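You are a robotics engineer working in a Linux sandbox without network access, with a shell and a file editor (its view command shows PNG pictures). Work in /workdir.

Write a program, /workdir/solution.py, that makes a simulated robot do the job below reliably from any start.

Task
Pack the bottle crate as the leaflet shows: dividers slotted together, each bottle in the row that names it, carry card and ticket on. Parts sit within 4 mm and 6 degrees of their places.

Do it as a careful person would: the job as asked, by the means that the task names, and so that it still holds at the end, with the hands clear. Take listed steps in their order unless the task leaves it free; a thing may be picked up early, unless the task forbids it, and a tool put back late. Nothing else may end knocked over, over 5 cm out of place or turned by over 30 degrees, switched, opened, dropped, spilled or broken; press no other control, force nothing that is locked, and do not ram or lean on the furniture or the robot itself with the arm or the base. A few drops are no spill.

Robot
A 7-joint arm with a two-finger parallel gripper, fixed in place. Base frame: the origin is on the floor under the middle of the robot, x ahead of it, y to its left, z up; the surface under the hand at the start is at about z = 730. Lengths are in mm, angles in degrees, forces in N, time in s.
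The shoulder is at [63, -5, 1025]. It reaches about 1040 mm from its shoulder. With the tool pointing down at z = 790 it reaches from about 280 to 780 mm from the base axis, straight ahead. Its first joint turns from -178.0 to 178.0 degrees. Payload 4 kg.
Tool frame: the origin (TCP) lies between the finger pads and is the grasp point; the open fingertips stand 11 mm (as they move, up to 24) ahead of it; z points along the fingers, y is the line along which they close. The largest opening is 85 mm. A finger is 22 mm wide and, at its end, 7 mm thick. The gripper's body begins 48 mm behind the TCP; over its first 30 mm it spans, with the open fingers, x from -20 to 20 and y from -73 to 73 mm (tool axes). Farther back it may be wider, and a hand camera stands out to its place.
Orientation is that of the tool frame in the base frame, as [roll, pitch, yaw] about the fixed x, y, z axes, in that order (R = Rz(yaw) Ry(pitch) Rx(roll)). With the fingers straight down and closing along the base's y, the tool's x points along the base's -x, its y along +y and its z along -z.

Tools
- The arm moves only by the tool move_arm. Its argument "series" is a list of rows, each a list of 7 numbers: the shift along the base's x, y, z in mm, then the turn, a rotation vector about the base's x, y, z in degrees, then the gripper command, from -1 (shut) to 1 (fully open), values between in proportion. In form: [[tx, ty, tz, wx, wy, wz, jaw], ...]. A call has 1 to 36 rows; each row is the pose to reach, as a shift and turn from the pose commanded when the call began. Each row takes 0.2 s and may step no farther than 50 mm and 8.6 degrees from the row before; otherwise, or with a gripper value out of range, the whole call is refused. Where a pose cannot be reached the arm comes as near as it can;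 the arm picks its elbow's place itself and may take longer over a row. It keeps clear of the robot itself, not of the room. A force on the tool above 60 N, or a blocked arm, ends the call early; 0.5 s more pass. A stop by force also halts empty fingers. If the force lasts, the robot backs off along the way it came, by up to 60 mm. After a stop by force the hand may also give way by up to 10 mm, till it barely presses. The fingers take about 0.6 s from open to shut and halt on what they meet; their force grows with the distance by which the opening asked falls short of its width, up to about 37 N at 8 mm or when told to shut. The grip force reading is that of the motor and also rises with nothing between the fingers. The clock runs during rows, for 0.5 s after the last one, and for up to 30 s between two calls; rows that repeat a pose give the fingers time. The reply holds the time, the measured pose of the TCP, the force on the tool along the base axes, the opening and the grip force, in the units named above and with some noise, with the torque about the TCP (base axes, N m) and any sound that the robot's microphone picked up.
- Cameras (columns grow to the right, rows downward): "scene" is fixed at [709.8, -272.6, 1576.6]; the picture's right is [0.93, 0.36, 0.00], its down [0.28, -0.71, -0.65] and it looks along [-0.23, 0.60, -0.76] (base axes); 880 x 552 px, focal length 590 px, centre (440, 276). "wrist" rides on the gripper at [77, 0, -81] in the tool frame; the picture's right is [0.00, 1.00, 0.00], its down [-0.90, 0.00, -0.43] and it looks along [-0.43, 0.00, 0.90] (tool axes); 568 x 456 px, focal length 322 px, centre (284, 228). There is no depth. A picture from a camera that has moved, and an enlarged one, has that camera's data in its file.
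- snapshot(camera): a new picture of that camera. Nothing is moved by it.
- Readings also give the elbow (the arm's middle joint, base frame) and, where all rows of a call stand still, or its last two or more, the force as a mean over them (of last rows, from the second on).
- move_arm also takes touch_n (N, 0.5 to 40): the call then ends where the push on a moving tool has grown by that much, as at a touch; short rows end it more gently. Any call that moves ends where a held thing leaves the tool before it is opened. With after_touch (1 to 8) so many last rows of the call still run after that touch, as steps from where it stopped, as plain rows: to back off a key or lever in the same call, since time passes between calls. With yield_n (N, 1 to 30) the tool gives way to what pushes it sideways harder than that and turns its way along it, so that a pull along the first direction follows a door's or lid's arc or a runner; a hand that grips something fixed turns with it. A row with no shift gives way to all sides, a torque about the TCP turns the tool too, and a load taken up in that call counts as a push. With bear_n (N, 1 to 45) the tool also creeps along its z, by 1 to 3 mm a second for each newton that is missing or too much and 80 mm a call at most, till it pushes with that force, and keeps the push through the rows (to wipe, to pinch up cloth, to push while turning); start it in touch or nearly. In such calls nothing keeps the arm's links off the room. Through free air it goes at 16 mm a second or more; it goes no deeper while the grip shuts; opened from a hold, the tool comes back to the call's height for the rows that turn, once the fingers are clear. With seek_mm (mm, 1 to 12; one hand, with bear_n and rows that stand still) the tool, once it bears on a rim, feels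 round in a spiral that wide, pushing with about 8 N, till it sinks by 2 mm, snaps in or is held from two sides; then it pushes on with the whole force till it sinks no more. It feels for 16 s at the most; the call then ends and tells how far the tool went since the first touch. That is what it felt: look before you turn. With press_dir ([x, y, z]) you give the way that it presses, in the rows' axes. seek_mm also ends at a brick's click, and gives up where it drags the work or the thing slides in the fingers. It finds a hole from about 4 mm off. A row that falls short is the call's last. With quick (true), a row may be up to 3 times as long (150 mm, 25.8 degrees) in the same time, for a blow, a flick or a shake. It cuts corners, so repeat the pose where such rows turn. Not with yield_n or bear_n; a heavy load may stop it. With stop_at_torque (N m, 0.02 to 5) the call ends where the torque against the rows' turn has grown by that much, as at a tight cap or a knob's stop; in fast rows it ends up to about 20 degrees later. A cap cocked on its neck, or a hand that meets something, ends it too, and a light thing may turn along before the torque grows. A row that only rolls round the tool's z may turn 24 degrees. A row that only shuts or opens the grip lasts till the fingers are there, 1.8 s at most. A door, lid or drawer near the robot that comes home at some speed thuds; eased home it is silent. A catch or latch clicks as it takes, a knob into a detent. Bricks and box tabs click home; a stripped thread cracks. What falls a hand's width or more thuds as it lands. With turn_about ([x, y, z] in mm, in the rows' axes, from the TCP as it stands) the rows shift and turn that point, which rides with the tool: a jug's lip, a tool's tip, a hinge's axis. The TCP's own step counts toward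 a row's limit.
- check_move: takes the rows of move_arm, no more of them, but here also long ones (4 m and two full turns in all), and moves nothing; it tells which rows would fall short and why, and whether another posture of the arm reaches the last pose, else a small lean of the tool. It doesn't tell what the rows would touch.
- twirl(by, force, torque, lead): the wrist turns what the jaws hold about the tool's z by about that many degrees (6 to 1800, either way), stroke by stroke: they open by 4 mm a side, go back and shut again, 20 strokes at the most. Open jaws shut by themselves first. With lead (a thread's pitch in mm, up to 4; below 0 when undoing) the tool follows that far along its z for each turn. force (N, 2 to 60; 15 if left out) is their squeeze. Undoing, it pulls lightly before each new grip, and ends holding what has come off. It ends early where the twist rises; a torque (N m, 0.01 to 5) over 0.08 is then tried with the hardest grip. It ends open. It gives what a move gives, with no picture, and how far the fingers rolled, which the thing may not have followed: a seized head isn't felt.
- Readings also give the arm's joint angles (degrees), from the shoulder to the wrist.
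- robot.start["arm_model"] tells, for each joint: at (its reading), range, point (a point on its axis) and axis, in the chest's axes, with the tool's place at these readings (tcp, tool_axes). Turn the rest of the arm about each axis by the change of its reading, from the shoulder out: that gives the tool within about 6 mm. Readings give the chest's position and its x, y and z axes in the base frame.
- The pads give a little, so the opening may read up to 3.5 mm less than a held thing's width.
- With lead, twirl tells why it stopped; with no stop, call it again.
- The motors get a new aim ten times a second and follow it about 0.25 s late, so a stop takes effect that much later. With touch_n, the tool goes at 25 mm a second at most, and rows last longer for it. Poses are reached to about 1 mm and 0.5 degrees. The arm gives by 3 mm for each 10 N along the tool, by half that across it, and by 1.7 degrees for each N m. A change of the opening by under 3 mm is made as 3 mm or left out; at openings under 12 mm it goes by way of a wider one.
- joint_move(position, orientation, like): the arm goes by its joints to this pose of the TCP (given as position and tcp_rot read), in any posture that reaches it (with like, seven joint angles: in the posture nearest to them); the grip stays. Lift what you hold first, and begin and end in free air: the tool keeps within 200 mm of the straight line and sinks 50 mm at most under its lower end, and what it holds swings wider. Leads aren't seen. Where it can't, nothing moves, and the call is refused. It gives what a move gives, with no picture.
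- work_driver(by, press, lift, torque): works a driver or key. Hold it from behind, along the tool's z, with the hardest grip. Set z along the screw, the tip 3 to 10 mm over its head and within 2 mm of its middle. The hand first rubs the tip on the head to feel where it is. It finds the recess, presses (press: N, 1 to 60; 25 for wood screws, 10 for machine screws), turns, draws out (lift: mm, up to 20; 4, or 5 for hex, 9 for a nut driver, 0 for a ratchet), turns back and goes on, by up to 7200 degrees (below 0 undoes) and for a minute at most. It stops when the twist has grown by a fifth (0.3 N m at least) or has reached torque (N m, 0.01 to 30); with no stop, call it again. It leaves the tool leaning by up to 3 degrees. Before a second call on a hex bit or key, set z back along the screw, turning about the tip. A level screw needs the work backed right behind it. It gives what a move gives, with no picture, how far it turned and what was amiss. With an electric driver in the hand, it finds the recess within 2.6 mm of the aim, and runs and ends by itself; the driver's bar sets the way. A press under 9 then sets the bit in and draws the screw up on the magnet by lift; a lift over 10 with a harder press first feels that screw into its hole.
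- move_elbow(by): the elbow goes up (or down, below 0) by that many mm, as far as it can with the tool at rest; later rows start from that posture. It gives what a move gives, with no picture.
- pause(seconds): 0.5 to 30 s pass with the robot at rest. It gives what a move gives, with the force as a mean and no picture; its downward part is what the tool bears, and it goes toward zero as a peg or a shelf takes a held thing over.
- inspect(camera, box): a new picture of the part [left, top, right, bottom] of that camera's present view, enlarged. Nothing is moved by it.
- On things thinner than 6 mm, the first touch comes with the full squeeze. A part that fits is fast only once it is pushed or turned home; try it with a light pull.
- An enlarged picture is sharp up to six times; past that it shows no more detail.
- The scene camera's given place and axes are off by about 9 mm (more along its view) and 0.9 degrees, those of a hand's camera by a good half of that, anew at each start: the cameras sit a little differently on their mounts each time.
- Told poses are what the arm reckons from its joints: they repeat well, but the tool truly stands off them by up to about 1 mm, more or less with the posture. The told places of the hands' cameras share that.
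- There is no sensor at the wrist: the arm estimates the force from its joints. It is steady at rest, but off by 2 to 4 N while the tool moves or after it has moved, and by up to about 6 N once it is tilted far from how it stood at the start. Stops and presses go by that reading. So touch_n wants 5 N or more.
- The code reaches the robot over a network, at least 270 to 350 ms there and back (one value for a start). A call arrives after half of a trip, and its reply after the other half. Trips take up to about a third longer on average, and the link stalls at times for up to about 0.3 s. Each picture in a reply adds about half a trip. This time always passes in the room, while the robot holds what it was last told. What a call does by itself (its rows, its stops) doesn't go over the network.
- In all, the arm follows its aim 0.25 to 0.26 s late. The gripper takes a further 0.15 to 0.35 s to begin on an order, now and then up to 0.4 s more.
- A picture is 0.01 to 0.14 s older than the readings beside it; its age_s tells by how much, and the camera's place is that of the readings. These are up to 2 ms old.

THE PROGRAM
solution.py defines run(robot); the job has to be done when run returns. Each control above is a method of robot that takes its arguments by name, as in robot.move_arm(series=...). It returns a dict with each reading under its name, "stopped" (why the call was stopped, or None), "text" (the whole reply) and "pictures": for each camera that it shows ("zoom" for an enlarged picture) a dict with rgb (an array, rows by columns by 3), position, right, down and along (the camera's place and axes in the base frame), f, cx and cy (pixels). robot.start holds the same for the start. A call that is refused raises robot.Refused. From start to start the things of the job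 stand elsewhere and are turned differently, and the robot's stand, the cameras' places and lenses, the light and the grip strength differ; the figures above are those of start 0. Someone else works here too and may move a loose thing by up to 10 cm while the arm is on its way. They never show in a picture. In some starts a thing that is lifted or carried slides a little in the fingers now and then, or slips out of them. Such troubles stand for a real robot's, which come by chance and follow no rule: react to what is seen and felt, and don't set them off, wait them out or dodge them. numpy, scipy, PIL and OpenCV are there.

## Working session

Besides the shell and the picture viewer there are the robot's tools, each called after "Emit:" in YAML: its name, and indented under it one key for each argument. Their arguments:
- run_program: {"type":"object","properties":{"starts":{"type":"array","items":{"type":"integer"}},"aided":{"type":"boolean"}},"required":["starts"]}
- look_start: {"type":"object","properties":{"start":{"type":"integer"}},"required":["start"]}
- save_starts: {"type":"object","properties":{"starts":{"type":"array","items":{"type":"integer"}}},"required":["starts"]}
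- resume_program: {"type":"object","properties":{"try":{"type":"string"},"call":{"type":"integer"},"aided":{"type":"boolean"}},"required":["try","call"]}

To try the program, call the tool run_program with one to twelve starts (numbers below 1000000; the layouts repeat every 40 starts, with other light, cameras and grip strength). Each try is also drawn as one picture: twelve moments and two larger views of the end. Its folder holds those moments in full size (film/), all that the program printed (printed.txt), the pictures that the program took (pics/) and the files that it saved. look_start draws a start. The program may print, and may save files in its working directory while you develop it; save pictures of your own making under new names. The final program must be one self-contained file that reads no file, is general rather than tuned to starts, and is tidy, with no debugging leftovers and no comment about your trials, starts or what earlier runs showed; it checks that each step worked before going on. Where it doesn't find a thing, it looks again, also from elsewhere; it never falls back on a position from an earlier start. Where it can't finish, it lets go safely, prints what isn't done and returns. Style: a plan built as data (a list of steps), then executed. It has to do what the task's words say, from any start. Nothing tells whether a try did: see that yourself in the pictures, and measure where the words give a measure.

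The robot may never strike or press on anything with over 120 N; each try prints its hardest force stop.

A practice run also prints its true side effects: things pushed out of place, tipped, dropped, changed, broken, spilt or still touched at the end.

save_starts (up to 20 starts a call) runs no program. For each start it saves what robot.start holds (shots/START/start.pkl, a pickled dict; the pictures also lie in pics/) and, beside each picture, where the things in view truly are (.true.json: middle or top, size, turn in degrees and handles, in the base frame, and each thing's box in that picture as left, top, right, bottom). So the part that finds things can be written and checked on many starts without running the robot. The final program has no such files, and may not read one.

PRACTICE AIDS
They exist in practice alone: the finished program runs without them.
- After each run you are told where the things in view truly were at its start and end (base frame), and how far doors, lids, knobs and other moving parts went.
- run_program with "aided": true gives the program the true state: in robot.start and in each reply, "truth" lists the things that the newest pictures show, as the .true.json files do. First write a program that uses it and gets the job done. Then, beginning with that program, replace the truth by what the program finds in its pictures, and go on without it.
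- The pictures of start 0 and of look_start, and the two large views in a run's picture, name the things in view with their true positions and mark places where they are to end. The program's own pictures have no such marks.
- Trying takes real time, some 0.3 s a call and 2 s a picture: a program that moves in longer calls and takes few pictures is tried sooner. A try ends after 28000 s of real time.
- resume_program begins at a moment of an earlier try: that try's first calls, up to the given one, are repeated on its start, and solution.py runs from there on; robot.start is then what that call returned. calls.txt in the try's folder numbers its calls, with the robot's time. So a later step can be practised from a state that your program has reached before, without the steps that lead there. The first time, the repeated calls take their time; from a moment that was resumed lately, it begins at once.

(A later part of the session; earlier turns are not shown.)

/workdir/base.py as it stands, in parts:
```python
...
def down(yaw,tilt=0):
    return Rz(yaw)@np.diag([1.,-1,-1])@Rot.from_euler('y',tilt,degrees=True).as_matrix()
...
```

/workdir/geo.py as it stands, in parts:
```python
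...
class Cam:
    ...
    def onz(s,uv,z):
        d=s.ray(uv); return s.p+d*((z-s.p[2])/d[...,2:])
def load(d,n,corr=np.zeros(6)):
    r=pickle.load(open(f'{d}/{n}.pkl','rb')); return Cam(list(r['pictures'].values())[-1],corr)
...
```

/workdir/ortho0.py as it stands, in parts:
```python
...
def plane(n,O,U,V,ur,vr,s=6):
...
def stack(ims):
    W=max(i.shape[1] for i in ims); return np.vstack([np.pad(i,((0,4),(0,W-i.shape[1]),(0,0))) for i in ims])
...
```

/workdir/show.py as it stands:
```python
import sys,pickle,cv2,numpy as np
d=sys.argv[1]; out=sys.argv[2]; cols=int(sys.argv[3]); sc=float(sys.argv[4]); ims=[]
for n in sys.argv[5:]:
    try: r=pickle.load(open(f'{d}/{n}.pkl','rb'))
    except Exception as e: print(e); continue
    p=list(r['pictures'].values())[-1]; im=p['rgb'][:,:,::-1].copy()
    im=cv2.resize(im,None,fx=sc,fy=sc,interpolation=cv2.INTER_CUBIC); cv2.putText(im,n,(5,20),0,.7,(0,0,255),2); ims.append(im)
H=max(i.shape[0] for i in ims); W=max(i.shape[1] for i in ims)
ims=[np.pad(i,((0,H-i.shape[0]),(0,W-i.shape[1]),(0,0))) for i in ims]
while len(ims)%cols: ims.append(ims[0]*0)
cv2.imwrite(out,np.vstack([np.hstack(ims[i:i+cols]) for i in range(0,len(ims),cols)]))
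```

Emit:
run_program:
  starts: [4]
  aided: true

```text
start 4: the program ran to its end; ended at 63 s after 43 calls; force stops 0; side effects: none; picture: runs/006_start4/film.png
truly, at the start (base frame, mm): bottle crate middle [449.0, 7.0, 780.0], turned -87.0 degrees; short divider middle [275.0, 400.0, 767.0], turned -90.0 degrees; short divider middle [309.0, 401.0, 767.0], turned -90.0 degrees; short divider middle [343.0, 401.0, 767.0], turned -90.0 degrees; long divider middle [377.0, 356.0, 767.0], turned -90.0 degrees; long divider middle [411.0, 356.0, 767.0], turned -90.0 degrees; carry card middle [517.0, 357.0, 765.0], turned -90.0 degrees; round ticket middle [310.0, 261.0, 756.0], turned -90.0 degrees; small olive oil bottle middle [485.0, -265.0, 792.0], turned 169.0 degrees; small olive oil bottle middle [325.0, -350.0, 792.0], turned -16.0 degrees; small olive oil bottle middle [565.0, -180.0, 792.0], turned -117.0 degrees; small vinegar bottle middle [405.0, -265.0, 792.0], turned 58.0 degrees; small vinegar bottle middle [325.0, -180.0, 792.0], turned -90.0 degrees; small vinegar bottle middle [565.0, -350.0, 792.0], turned -43.0 degrees; small date syrup bottle middle [405.0, -350.0, 792.0], turned 95.0 degrees; small date syrup bottle middle [485.0, -350.0, 792.0], turned -154.0 degrees
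truly, at the end (base frame, mm): bottle crate middle [449.0, 7.0, 780.0], turned -87.0 degrees; short divider middle [275.0, 400.0, 767.0], turned -90.0 degrees; short divider middle [309.0, 401.0, 767.0], turned -90.0 degrees; short divider middle [343.0, 401.0, 767.0], turned -90.0 degrees; long divider middle [377.0, 356.0, 767.0], turned -90.0 degrees; long divider middle [411.0, 356.0, 767.0], turned -90.0 degrees; carry card middle [517.0, 357.0, 765.0], turned -90.0 degrees; round ticket middle [310.0, 261.0, 756.0], turned -90.0 degrees; small olive oil bottle middle [485.0, -265.0, 792.0], turned 169.0 degrees; small olive oil bottle middle [325.0, -350.0, 792.0], turned -16.0 degrees; small olive oil bottle middle [565.0, -180.0, 792.0], turned -117.0 degrees; small vinegar bottle middle [405.0, -265.0, 792.0], turned 58.0 degrees; small vinegar bottle middle [325.0, -180.0, 792.0], turned -90.0 degrees; small vinegar bottle middle [565.0, -350.0, 792.0], turned -43.0 degrees; small date syrup bottle middle [405.0, -350.0, 792.0], turned 95.0 degrees; small date syrup bottle middle [485.0, -350.0, 792.0], turned -154.0 degrees
.3 [330.4, -249.2, 1050.0] [-180.0, -35.6, 79.5] [-1.9, -0.3, 0.0] 85.3 None [-38.9  29.1  35.7  82.5 -31.8 106.4 155.4]
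85.3 0.1
go [ 330. -250. 1050.] 79.3 [330.0, -250.4, 1050.4] [-179.9, -35.7, 79.0] [-2.5, -0.6, -0.6] 40.5 None [-40.6  28.7  33.2  82.4 -31.3 105.9 154.1]
go [ 330. -250. 1050.] 79.3 [330.1, -250.4, 1049.3] [-180.0, -35.7, 79.5] [-2.0, -0.4, -0.4] 40.5 None [-42.   28.5  30.7  82.2 -30.5 105.4 153.5]
40.5 0.0
go [ 330. -250. 1050.] 79.3 [330.1, -249.2, 1050.3] [-179.9, -35.7, 79.0] [-1.6, -0.5, -0.5] 24.5 None [-41.9  28.3  30.8  82.5 -30.6 105.3 153.1]
go [ 330. -250. 1050.] 79.3 [329.8, -250.4, 1050.2] [-179.9, -35.7, 79.5] [-1.3, -0.5, -0.2] 24.5 None [-42.   28.5  30.6  82.1 -30.4 105.5 153.4]
24.5 0.0
go [ 330. -250. 1050.] 79.3 [329.8, -250.3, 1050.3] [-179.9, -35.7, 79.5] [-1.4, -0.6, -0.2] 12.2 None [-42.   28.5  30.6  82.1 -30.4 105.5 153.4]
go [ 330. -250. 1050.] 79.3 [329.9, -250.2, 1049.5] [-179.9, -35.7, 79.0] [-1.4, -0.7, -0.6] 12.2 None [-42.1  28.4  30.7  82.5 -30.6 105.2 153.2]
12.2 0.2
go [ 330. -250. 1050.] 79.3 [330.1, -249.6, 1050.5] [-179.9, -35.7, 79.0] [-1.0, -1.3, -1.1] 0.0 None [-42.   28.3  30.7  82.5 -30.6 105.3 153.1]
go [ 330. -250. 1050.] 79.3 [329.8, -250.2, 1049.3] [179.5, -35.2, 79.8] [-0.5, -0.9, -0.5] 0.0 None [-41.9  28.   30.6  82.7 -30.4 104.7 153.7]
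0.0 23.2
go [ 330. -250. 1050.] -10.7 [330.2, -250.1, 1050.7] [179.8, 0.0, -10.9] [1.6, -0.7, 0.6] 0.0 None [-10.8   9.4  38.1  97.1  -5.8  75.4  39.1]
go [ 445. -265. 1050.] 0 [445.1, -264.9, 1049.1] [-179.9, -0.3, 0.3] [0.3, -1.4, -0.6] 85.3 None [-12.   23.7  35.3  79.4 -13.9  81.   47.4]
go [ 445. -265. 1050.] -90 [445.0, -264.6, 1050.2] [-179.8, 0.0, -90.2] [0.3, -0.8, -1.9] 85.3 None [ -0.5  28.1  56.2  79.6 -23.3  84.3 -34.5]
go [ 405. -265.  920.] -90 [404.5, -265.3, 920.1] [179.9, 0.2, -90.1] [0.9, -0.1, 0.7] 38.4 None [ -2.4  31.8  53.4 100.9 -28.6  62.3 -24.5]
go [ 405. -265.  920.] 0 [405.7, -264.9, 920.4] [179.8, 0.0, 0.1] [0.3, -0.1, 0.6] 38.8 None [-17.1  26.1  29.1 100.5 -14.6  57.1  51.9]
go [ 445. -100.  900.] 90 [445.2, -99.7, 899.3] [-179.7, 29.9, 90.2] [0.1, 1.1, -0.3] 85.3 None [ 22.1  26.3  19.2 113.5  29.3  48.2  64.6]
go [ 445. -100. 1000.] 90 [444.6, -100.4, 1000.7] [180.0, -0.1, 89.8] [1.2, -0.2, 0.8] 85.3 None [-1.500e+01  1.480e+01 -1.000e-01  9.790e+01 -1.000e-01  6.730e+01
  1.048e+02]
go [517. 300. 900.] -90 [516.3, 299.6, 899.5] [179.8, 25.2, -90.0] [0.9, 0.4, -1.9] 85.3 None [ 33.1  35.2  20.4  93.8 -45.6  54.6 -78.9]
```

```bash
cd /workdir; cat > grip0.py <<'E'
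from geo import *
import ortho0
from ortho0 import plane,stack
ortho0.D='runs/006_start4'; ortho0.corr=np.zeros(6)
ims=[]
for n in ('g0','g12','g24','g85'):
    r=pickle.load(open(f'runs/006_start4/w{n[1:]}.pkl','rb')); R=Rot.from_euler('xyz',r['tcp_rot'],degrees=True).as_matrix()
    ims.append(plane(n,np.array(r['position']),-R[:,1],-R[:,2],(-90,90),(-45,110),4.5))
    ims[-1]=np.clip((ims[-1]/255.)**.6*255,0,255).astype(np.uint8)
cv2.imwrite('tmp/b.png',stack([np.hstack(ims[:2]),np.hstack(ims[2:])]))
E
python3 grip0.py; python3 show.py runs/006_start4 tmp/a.png 4 .8 gs w0 w24 b0 b1 b2 b2z b3z b4 b4z b5 c0z
```

```text
Traceback (most recent call last):
  File "/workdir/grip0.py", line 7, in <module>
    r=pickle.load(open(f'runs/006_start4/w{n[1:]}.pkl','rb')); R=Rot.from_euler('xyz',r['tcp_rot'],degrees=True).as_matrix()
                                                                                      ~^^^^^^^^^^^
KeyError: 'tcp_rot'
```

View /workdir/tmp/b.png

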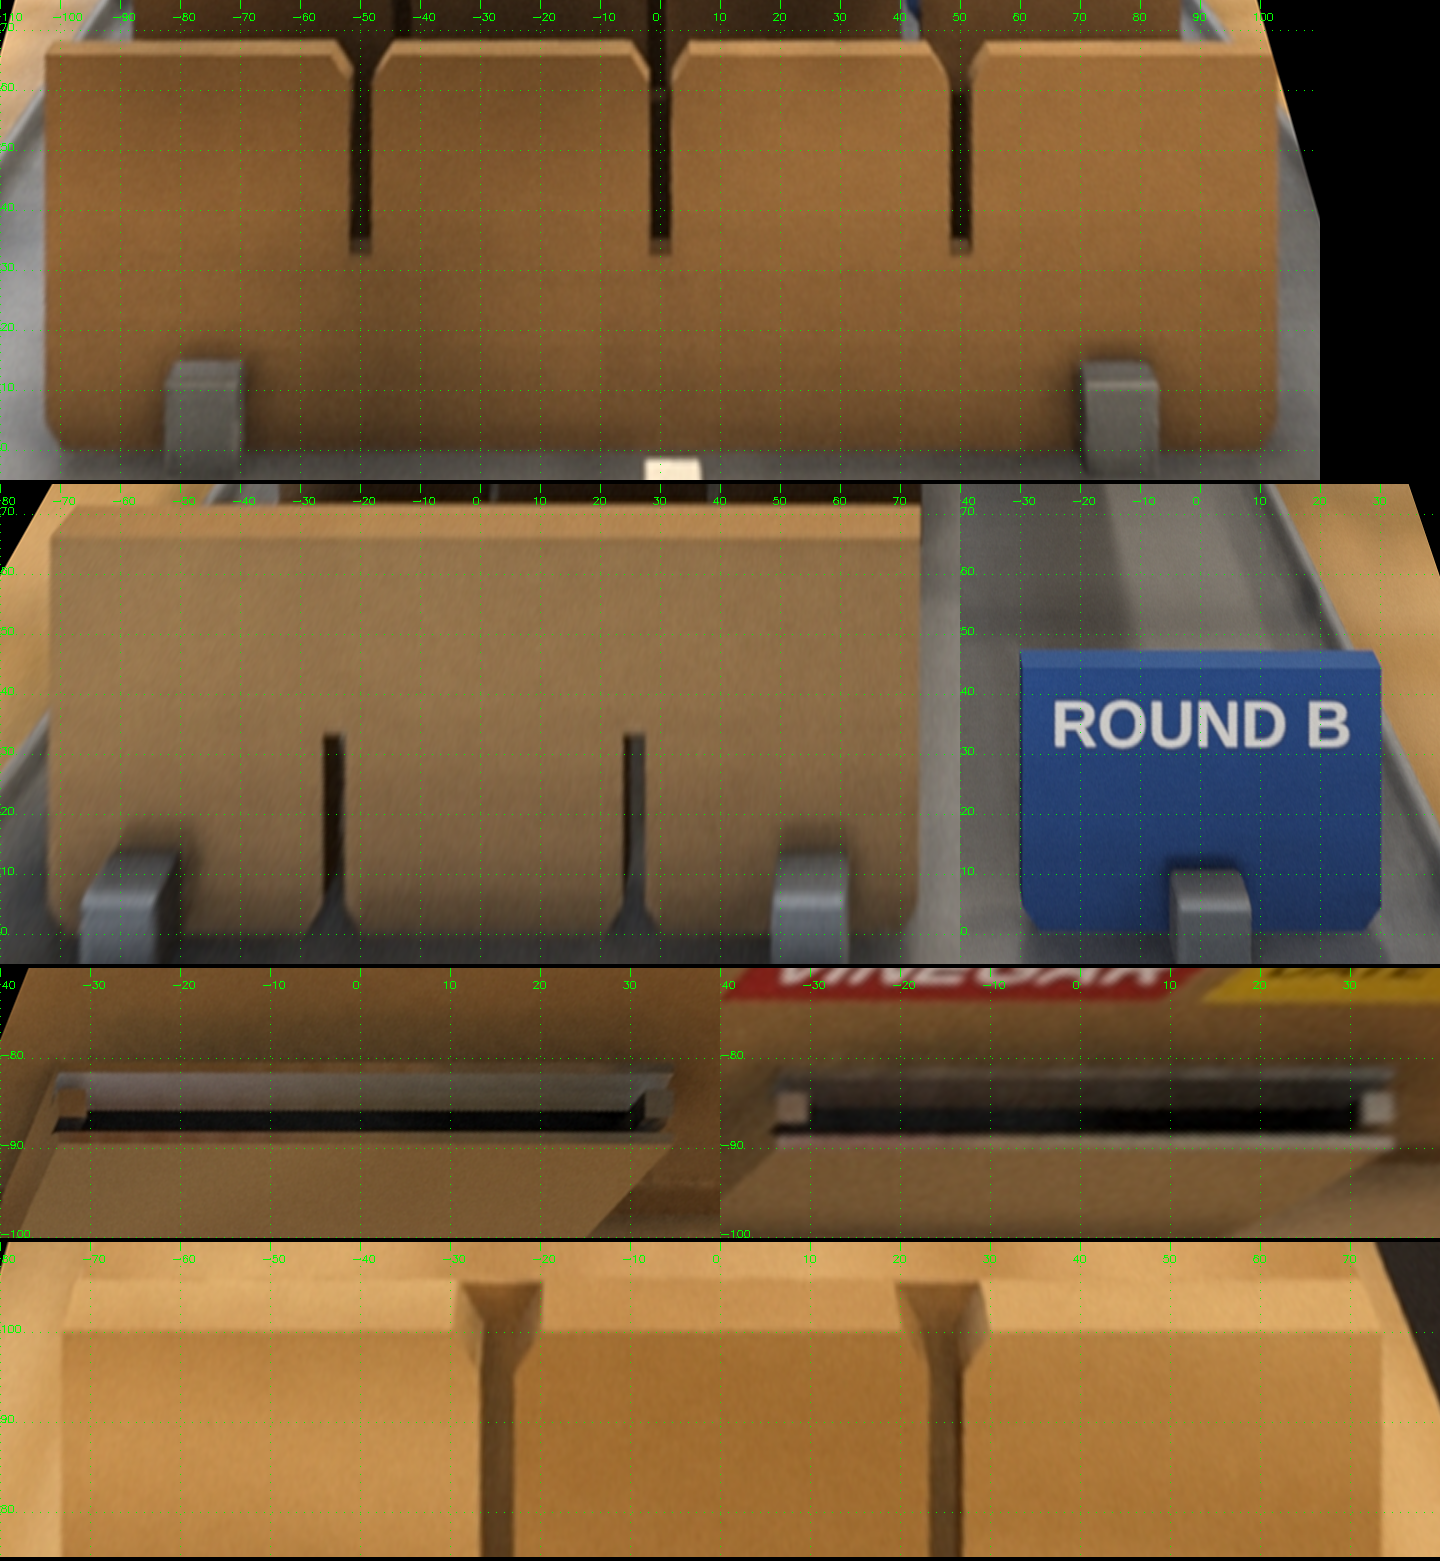

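View /workdir/tmp/a.png

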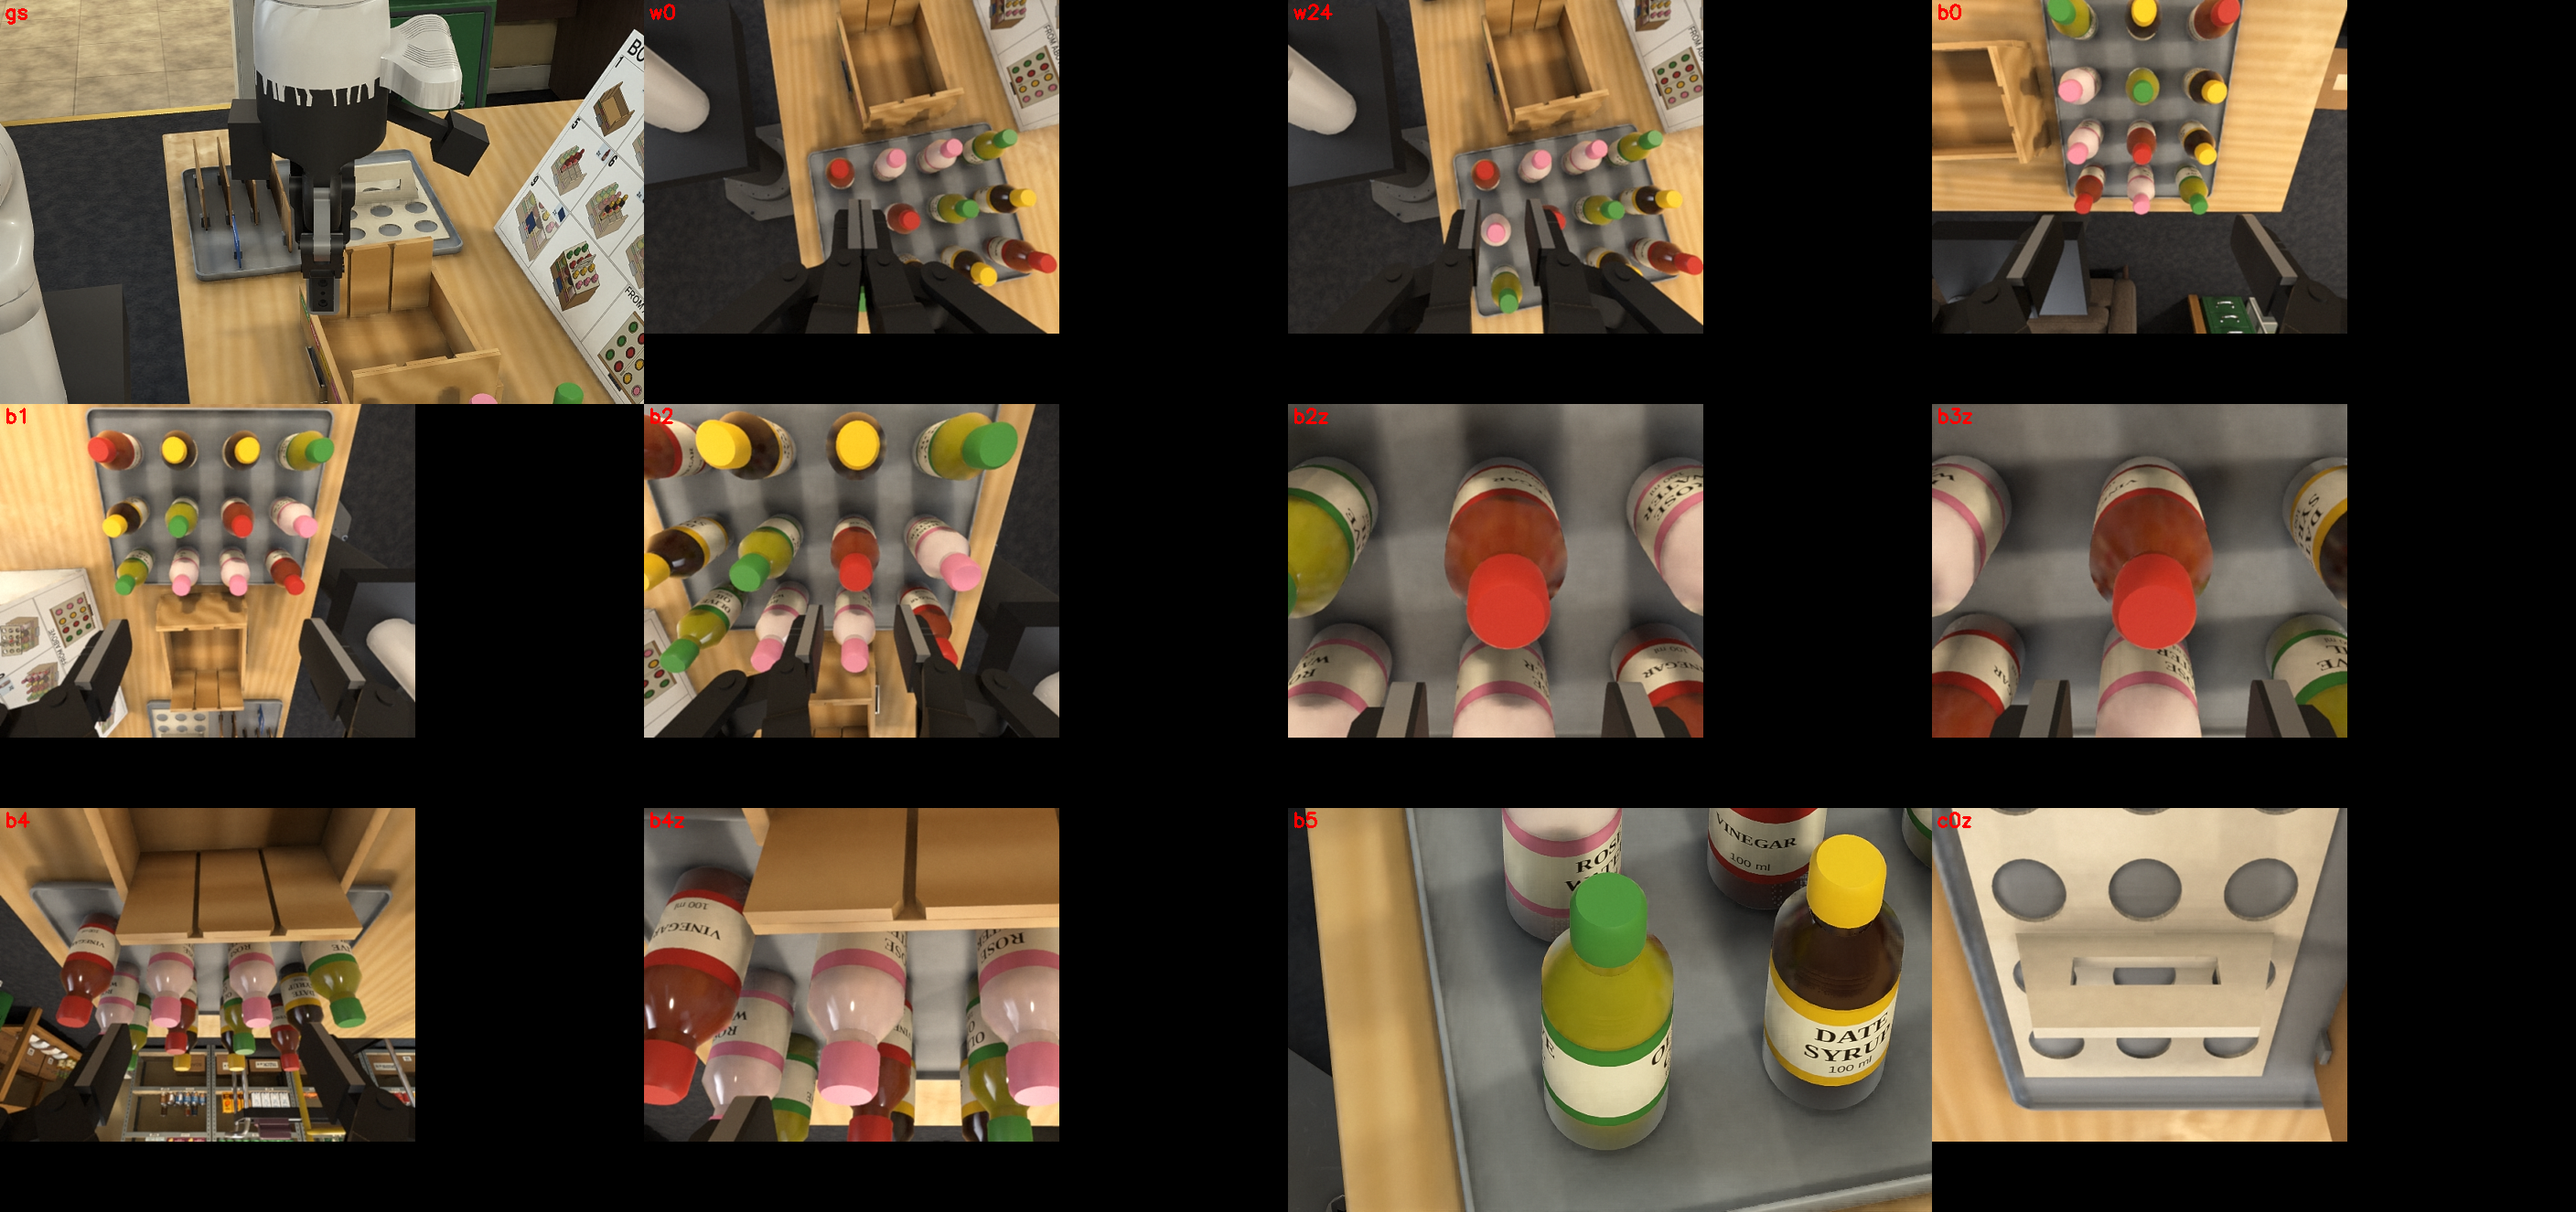

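```bash
cd /workdir; cat > grip0.py <<'E'
from geo import *
import ortho0
from ortho0 import plane,stack
from base import down
ortho0.D='runs/006_start4'; ortho0.corr=np.zeros(6)
print(pickle.load(open(f'runs/006_start4/w0.pkl','rb')).keys())
R=down(79.3,35.6)
ims=[plane(n,np.array([330,-250,1050.]),-R[:,1],-R[:,2],(-85,85),(-45,100),4) for n in ('g12','g40')]
ims=[np.clip((i/255.)**.6*255,0,255).astype(np.uint8) for i in ims]
ortho0.corr=np.load('tmp/corr4.npy')
a=np.radians(-89.57); U=np.array((np.cos(a),np.sin(a),0)); V=np.array((-np.sin(a),np.cos(a),0))
im2=[plane('c0z',np.array((517.93,356.94,734.7))+3*U,V,(0,0,1),(-70,70),(-5,75),4),plane('b4z',np.array((405.7,-180.5,734.7)),V,(0,0,1),(-40,40),(50,130),4),plane('b2z',np.array((405.5,-265.5,851.7)),U,V,(-40,40),(-40,40),4)]
cv2.imwrite('tmp/b.png',stack([np.hstack(ims),np.hstack(im2)]))
E
python3 grip0.py
```

```text
dict_keys(['stopped', 'text', 'taken', 'truth', 'pictures'])
```

View /workdir/tmp/b.png

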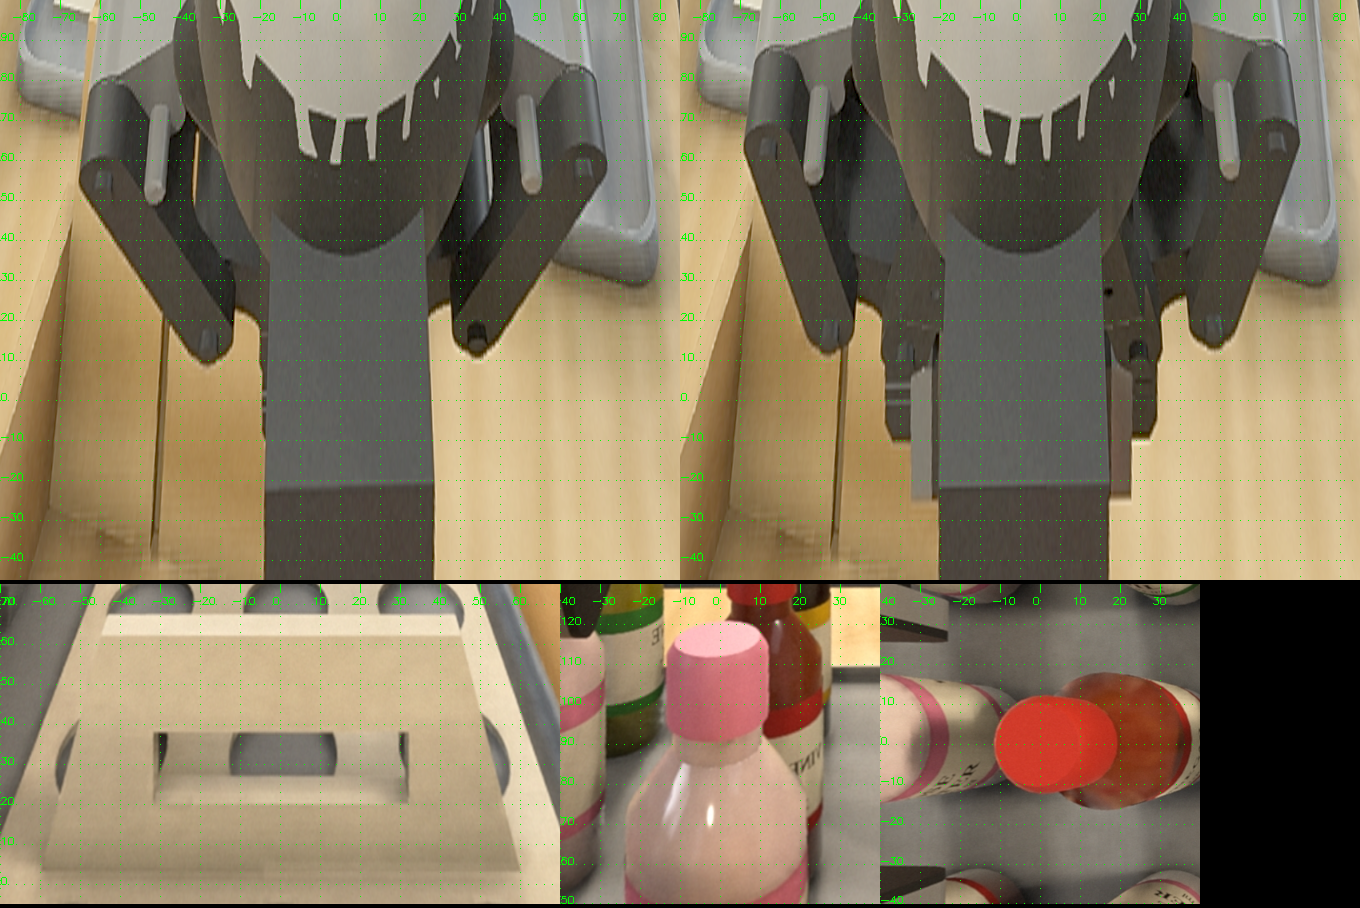

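```bash
cd /workdir; cat > reach0.py <<'E'
import json,numpy as np
S=np.array([60,0])
for s in range(20):
    t=json.load(open(f'shots/{s}/pics/000_scene.true.json'))['things']
    pol=lambda c:(round(float(np.hypot(*(np.array(c[:2])-S)))),round(float(np.degrees(np.arctan2(c[1],c[0]-60)))))
    g=lambda k:np.array([pol(x['centre']) for x in t if k in x['name']])
    c=[x for x in t if 'crate' in x['name']][0]; a=np.radians(c['yaw']); Y=np.array([-np.sin(a),np.cos(a)]); X=np.array([np.cos(a),np.sin(a)])
    pk=np.array(c['centre'][:2])-81.5*Y-S
    b=g('small'); d=g('divider')
    print(s,'crate',g('crate')[0],'pocket',np.round([pk@Y,pk@X]),'card',g('card')[0],'div r',d[:,0].min(),d[:,0].max(),'az',d[:,1].max(),'tick',g('ticket')[0],'bott r',b[:,0].min(),b[:,0].max(),'az',b[:,1].min(),b[:,1].max(),len(b))
E
python3 reach0.py; head -c 1500 runs/006_start4/printed.txt | head -3; python3 -c "
import pickle
r=pickle.load(open('runs/006_start4/w0.pkl','rb')); print(r['text'],r['taken'],len(r['truth']),r['truth'][0])"
```

```text
0 crate [556  45] pocket [ 463. -114.] card [704  69] div r 520 609 az 85 tick [475  69] bott r 494 787 az 2 26 8
1 crate [491  68] pocket [ 372. -188.] card [713  86] div r 591 636 az 105 tick [498  93] bott r 335 609 az 13 41 8
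2 crate [447  54] pocket [ 353. -105.] card [630  78] div r 491 547 az 99 tick [408  84] bott r 382 675 az -2 27 8
3 crate [463  43] pocket [380. -40.] card [617  77] div r 460 529 az 97 tick [390  80] bott r 409 703 az -6 22 8
4 crate [389   1] pocket [307.  13.] card [580  38] div r 454 500 az 62 tick [361  46] bott r 320 614 az -53 -20 8
5 crate [478  65] pocket [ 352. -202.] card [717  88] div r 596 642 az 107 tick [502  95] bott r 335 609 az 13 41 8
6 crate [512  39] pocket [422.  94.] card [643  69] div r 467 549 az 87 tick [414  70] bott r 450 744 az -2 24 8
7 crate [409  25] pocket [ 288. -176.] card [656  45] div r 558 587 az 66 tick [451  55] bott r 277 563 az -43 -9 8
8 crate [503  59] pocket [ 325. -296.] card [716  81] div r 575 633 az 99 tick [494  87] bott r 392 673 az 11 37 8
9 crate [491  49] pocket [388. 142.] card [666  75] div r 503 576 az 93 tick [439  78] bott r 426 718 az 2 28 8
10 crate [574  62] pocket [ 458. -196.] card [804  85] div r 675 726 az 101 tick [587  91] bott r 434 704 az 19 42 8
11 crate [578  61] pocket [ 468. -179.] card [773  80] div r 609 684 az 96 tick [546  83] bott r 442 720 az 14 38 8
12 crate [520  48] pocket [438. -25.] card [659  74] div r 489 567 az 92 tick [431  76] bott r 426 718 az 2 28 8
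13 crate [446  51] pocket [361.  57.] card [639  77] div r 486 551 az 97 tick [413  81] bott r 382 675 az -2 27 8
14 crate [385   9] pocket [304.  10.] card [581  37] div r 460 503 az 61 tick [363  46] bott r 320 614 az -53 -20 8
15 crate [371  -4] pocket [283.  68.] card [562  36] div r 434 482 az 60 tick [342  44] bott r 351 644 az -56 -24 8
16 crate [479  53] pocket [396. -36.] card [665  83] div r 540 587 az 103 tick [448  90] bott r 360 650 az 2 32 8
17 crate [414  17] pocket [327. -64.] card [630  43] div r 518 556 az 65 tick [417  52] bott r 277 563 az -43 -9 8
18 crate [557  46] pocket [467. -95.] card [714  72] div r 535 621 az 88 tick [486  73] bott r 471 761 az 5 29 8
19 crate [526  56] pocket [440. -64.] card [733  82] div r 582 648 az 100 tick [509  87] bott r 392 673 az 11 37 8
go [ 430. -100. 1100.] -90 [429.7, -100.0, 1100.3] [-179.9, 0.1, -89.7] [-0.1, -2.5, -0.6] 85.3 None [  7.2   9.7  27.7  86.7  -4.6  84.7 -69.2]
79.30612743437902 35.65353572323061
go [ 330. -250. 1050.] 79.3 [330.0, -250.3, 1049.7] [179.9, -35.7, 79.1] [-2.0, 0.1, -0.9] 85.3 None [-38.1  29.4  37.5  82.6 -32.5 106.8 155.9]
taken  16 {'name': 'bottle crate', 'centre': [449.0, 7.0, 780.0], 'size': [217.0, 172.0, 100.0], 'yaw': -87.0, 'tilt': 0, 'foot_top_z': [730.0, 830.0]}
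```

```bash
cd /workdir; mkdir -p src; python3 - <<'E'
from geo import *
c=load('runs/005_start4','a0',np.load('tmp/corr4.npy'))
for z in (700,730,740,760): print(z,c.onz([285,330],z).round(),c.onz([198,388],z).round())
E
cat > src/a_geometry.py <<'E'
"""Pack a bottle crate: dividers, bottles, carry card and ticket, in the leaflet's order.

Lengths are in mm, angles in degrees, forces in N. Poses are 4 x 4 matrices in the base frame.
"""
import itertools
from collections import namedtuple

import cv2
import numpy as np
from scipy.ndimage import map_coordinates, maximum_filter
from scipy.optimize import least_squares
from scipy.spatial.transform import Rotation


class Trouble(Exception):
    """A step did not go as planned."""


# ---------------------------------------------------------------- poses

def shift(x=0.0, y=0.0, z=0.0):
    pose = np.eye(4)
    pose[:3, 3] = x, y, z
    return pose


def turn(x=0.0, y=0.0, z=0.0):
    """The pose that turns by a rotation vector."""
    pose = np.eye(4)
    pose[:3, :3] = Rotation.from_rotvec([x, y, z], degrees=True).as_matrix()
    return pose


def twist(six):
    return shift(*six[:3]) @ turn(*six[3:6])


def rotvec(pose):
    return Rotation.from_matrix(pose[:3, :3]).as_rotvec(degrees=True)


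def apply(pose, points):
    return np.asarray(points, float) @ pose[:3, :3].T + pose[:3, 3]


def inv(pose):
    return np.linalg.inv(pose)


def norm(vector, **how):
    return np.linalg.norm(vector, **how)


def wrap(angle, period=360.0):
    return (angle + period / 2) % period - period / 2


def heading(vector):
    return np.degrees(np.arctan2(vector[1], vector[0]))


def yaw_of(pose):
    return heading(pose[:3, 0])


def tilt_of(pose):
    return np.degrees(np.arccos(np.clip(pose[2, 2], -1, 1)))


def standing(x, y, z, yaw=0.0):
    return shift(x, y, z) @ turn(z=yaw)


def hand(place, yaw, lean=0.0):
    """A tool pose with the fingers down, its x at the yaw, the fingers leaning toward that x."""
    return shift(*place) @ turn(z=yaw) @ turn(x=180) @ turn(y=lean)


def at_height(pose, z):
    return shift(z=z - pose[2, 3]) @ pose


def gap(a, b):
    """The level distance between two poses."""
    return norm(a[:2, 3] - b[:2, 3])


E
cat > src/b_arm.py <<'E'
# ---------------------------------------------------------------- the arm

class Arm:
    """Moves the tool between poses and keeps the newest readings."""

    WRIST = 309.5                # from the TCP back to the wrist's centre
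    REACH = (262.0, 708.0)       # comfortable distances of the wrist from the shoulder
    ROLL_LIMIT = 150.0           # of the last joint, as reckoned for an upright elbow

    def __init__(self, robot):
        self.robot = robot
        start = robot.start
        self.shoulder = np.add(start["chest position"], start["arm_model"]["point"][1])
        self.shoulder[:2] = np.add(start["chest position"], start["arm_model"]["point"][0])[:2]
        self.read(start)
        self.aim = self.pose.copy()
        self.jaw = 1.0 if self.width > 80 else self.jaw_for(self.width)

    def read(self, reply):
        self.pose = shift(*reply["position"])
        self.pose[:3, :3] = Rotation.from_euler("xyz", reply["tcp_rot"], degrees=True).as_matrix()
        self.width = reply["width"]
        self.force = np.array(reply["wrist_force"])
        self.joints = np.array(reply["joint angles"])
        self.stopped = reply["stopped"]

    @staticmethod
    def jaw_for(width):
        return float(np.clip(width / 42.5 - 1, -1, 1))

    def polar(self, pose):
        offset = pose[:2, 3] - self.shoulder[:2]
        return norm(offset), heading(offset)

    def around(self, radius, azimuth, z):
        angle = np.radians(azimuth)
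        return np.array([self.shoulder[0] + radius * np.cos(angle), self.shoulder[1] + radius * np.sin(angle), z])

    def roll(self, pose):
        """About what the last joint reads at this pose."""
        wrist = pose @ shift(z=-self.WRIST)
        return wrap(heading(pose[:3, 1]) + 90 - self.polar(wrist)[1])

    def strain(self, *poses):
        """How far the worst of these tool poses lies outside the arm's comfortable range; 0 inside it."""
        worst = 0.0
        for pose in poses:
            stretch = norm(apply(pose, [0, 0, -self.WRIST]) - self.shoulder)
            worst = max(worst, self.REACH[0] - stretch, stretch - self.REACH[1],
                        abs(self.roll(pose)) - self.ROLL_LIMIT)
        return worst

    def follow(self, poses, **options):
        """Run through the poses, one row each. Returns whether it got to the end without a stop."""
        for first in range(0, len(poses), 20):
            chunk = poses[first:first + 20]
            if "touch_n" not in options and first + 20 >= len(poses):
                chunk = chunk + [chunk[-1]]
            back = inv(self.aim)
            rows = [[*map(float, pose[:3, 3] - self.aim[:3, 3]), *map(float, rotvec(pose @ back)), self.jaw]
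                    for pose in chunk]
            self.read(self.robot.move_arm(series=rows, **options))
            self.aim = chunk[-1]
            miss = inv(self.aim) @ self.pose
            if self.stopped or norm(miss[:3, 3]) > 6 or norm(rotvec(miss)) > 3:
                self.aim = self.pose.copy()
                return False
        return True

    def line(self, goal, step=25.0, touch=None):
        """Go straight to a pose; with touch, only until the push has grown by that much."""
        move, spin = goal[:3, 3] - self.aim[:3, 3], rotvec(goal @ inv(self.aim))
        count = max(1, int(np.ceil(max(norm(move) / step, norm(spin) / 6))))
        poses = [shift(*(self.aim[:3, 3] + move * k)) @ turn(*(spin * k)) @ shift(*-self.aim[:3, 3]) @ self.aim
                 for k in np.arange(1, count + 1) / count]
        return self.follow(poses, **({} if touch is None else {"touch_n": float(touch)}))

    def swing(self, goal, step=40.0):
        """Go to a pose along an arc about the shoulder, rolling the way that the last joint allows."""
        start = self.aim
        (r0, a0), (r1, a1) = self.polar(start), self.polar(goal)
        wrists = [self.polar(pose @ shift(z=-self.WRIST))[1] for pose in (start, goal)]
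        roll = self.joints[6] + wrap(self.roll(start) - self.joints[6])
        spin = self.roll(goal) - roll + wrap(wrists[1] - wrists[0])
        rest = rotvec(turn(z=-spin) @ goal @ inv(start))
        length = norm([r1 - r0, np.radians(a1 - a0) * max(r0, r1), goal[2, 3] - start[2, 3]])
        count = max(1, int(np.ceil(max(length / step, (abs(spin) + norm(rest)) / 7))))
        steps = np.arange(1, count + 1) / count
        if count > 2:
            steps = np.r_[0.4 / count, (np.arange(count) + 0.5)[1:] / count, 1.0] if False else steps
        poses = []
        for k in steps:
            pose = turn(z=spin * k) @ turn(*(rest * k)) @ start
            pose[:3, 3] = self.around(r0 + (r1 - r0) * k, a0 + (a1 - a0) * k,
                                      start[2, 3] + (goal[2, 3] - start[2, 3]) * k)
            poses.append(pose)
        return self.follow(poses)

    def grip(self, width):
        """Set the opening and wait for the fingers."""
        self.jaw = self.jaw_for(width)
        self.follow([self.aim] * 3)


E
python3 - <<'E'
import re
s=open('/workdir/src/b_arm.py').read()
s=s.replace('''        if count > 2:
            steps = np.r_[0.4 / count, (np.arange(count) + 0.5)[1:] / count, 1.0] if False else steps
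''','')
open('/workdir/src/b_arm.py','w').write(s)
E
cat > collect.py <<'E'
import pickle
def run(robot):
    a=Arm(robot); T=robot.start['truth']; log=[]
    def snap(tag):
        r=robot.snapshot(camera='wrist'); p=r['pictures']['wrist']
        log.append(dict(tag=tag,pic={**p,'rgb':cv2.imencode('.png',p['rgb'])[1]},width=a.width,pose=a.pose,truth=r['truth']))
    def go(g,tag):
        ok=a.swing(g); print(tag,ok,a.stopped,np.round(a.pose[:3,3]),a.joints.round(),round(a.roll(g)),round(a.strain(g)),np.round(a.pose[:3,3]-g[:3,3],1),np.round(rotvec(a.pose@inv(g)),1)); snap(tag)
    a.line(at_height(a.aim,1120))
    for az in range(-55,100,25): go(hand(a.around(540,az,1120),az+90,15),'survey')
    def obj(n): return [standing(t['centre'][0],t['centre'][1],t['foot_top_z'][0],t['yaw']) for t in T if n in t['name']]
    def best(p,yaws,z,back=0):
        c=[hand(p[:3,3]*[1,1,0]+[0,0,z],y,l)@shift(x=back) for y in yaws for l in range(0,46,5)]
        l=[l for y in yaws for l in range(0,46,5)]
        return c[int(np.argmin([a.strain(g)*10+k+abs(a.roll(g))/30 for g,k in zip(c,l)]))]
    for n,i in (('short',0),('long',1),('ticket',0)):
        p=obj(n)[i]; go(best(p,[yaw_of(p),yaw_of(p)+180],950),n)
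    p=obj('card')[0]; go(best(p,[yaw_of(p)+90],950),'card')
    p=obj('crate')[0]; y=yaw_of(p)
    a.line(at_height(a.aim,1000))
    for d,z,l in ((0,1000,0),(90,990,20),(180,1000,0),(230,1000,10),(-50,1020,20)):
        g=hand([p[0,3],p[1,3],z],y+d,l); g=shift(*(-np.array([np.cos(np.radians(y+d)),np.sin(np.radians(y+d)),0])*(l*5+10)))@g
        if a.strain(g)<=0: go(g,'crate')
    a.jaw=a.jaw_for(42)
    for i in (0,2,4,5,6):
        p=obj('small')[i]; go(best(p,[a.polar(p)[1]],930),'bottle')
    pickle.dump(dict(log=log,truth=T,start={k:v for k,v in robot.start.items() if k!='pictures'}),open('data.pkl','wb'))
E
cat src/a_geometry.py src/b_arm.py collect.py > solution.py
```

```text
700 [ 55.  -1. 700.] [-109.  188.  700.]
730 [ 84.  -1. 730.] [-71. 177. 730.]
740 [ 93.  -1. 740.] [-58. 173. 740.]
760 [112.  -0. 760.] [-32. 165. 760.]
```

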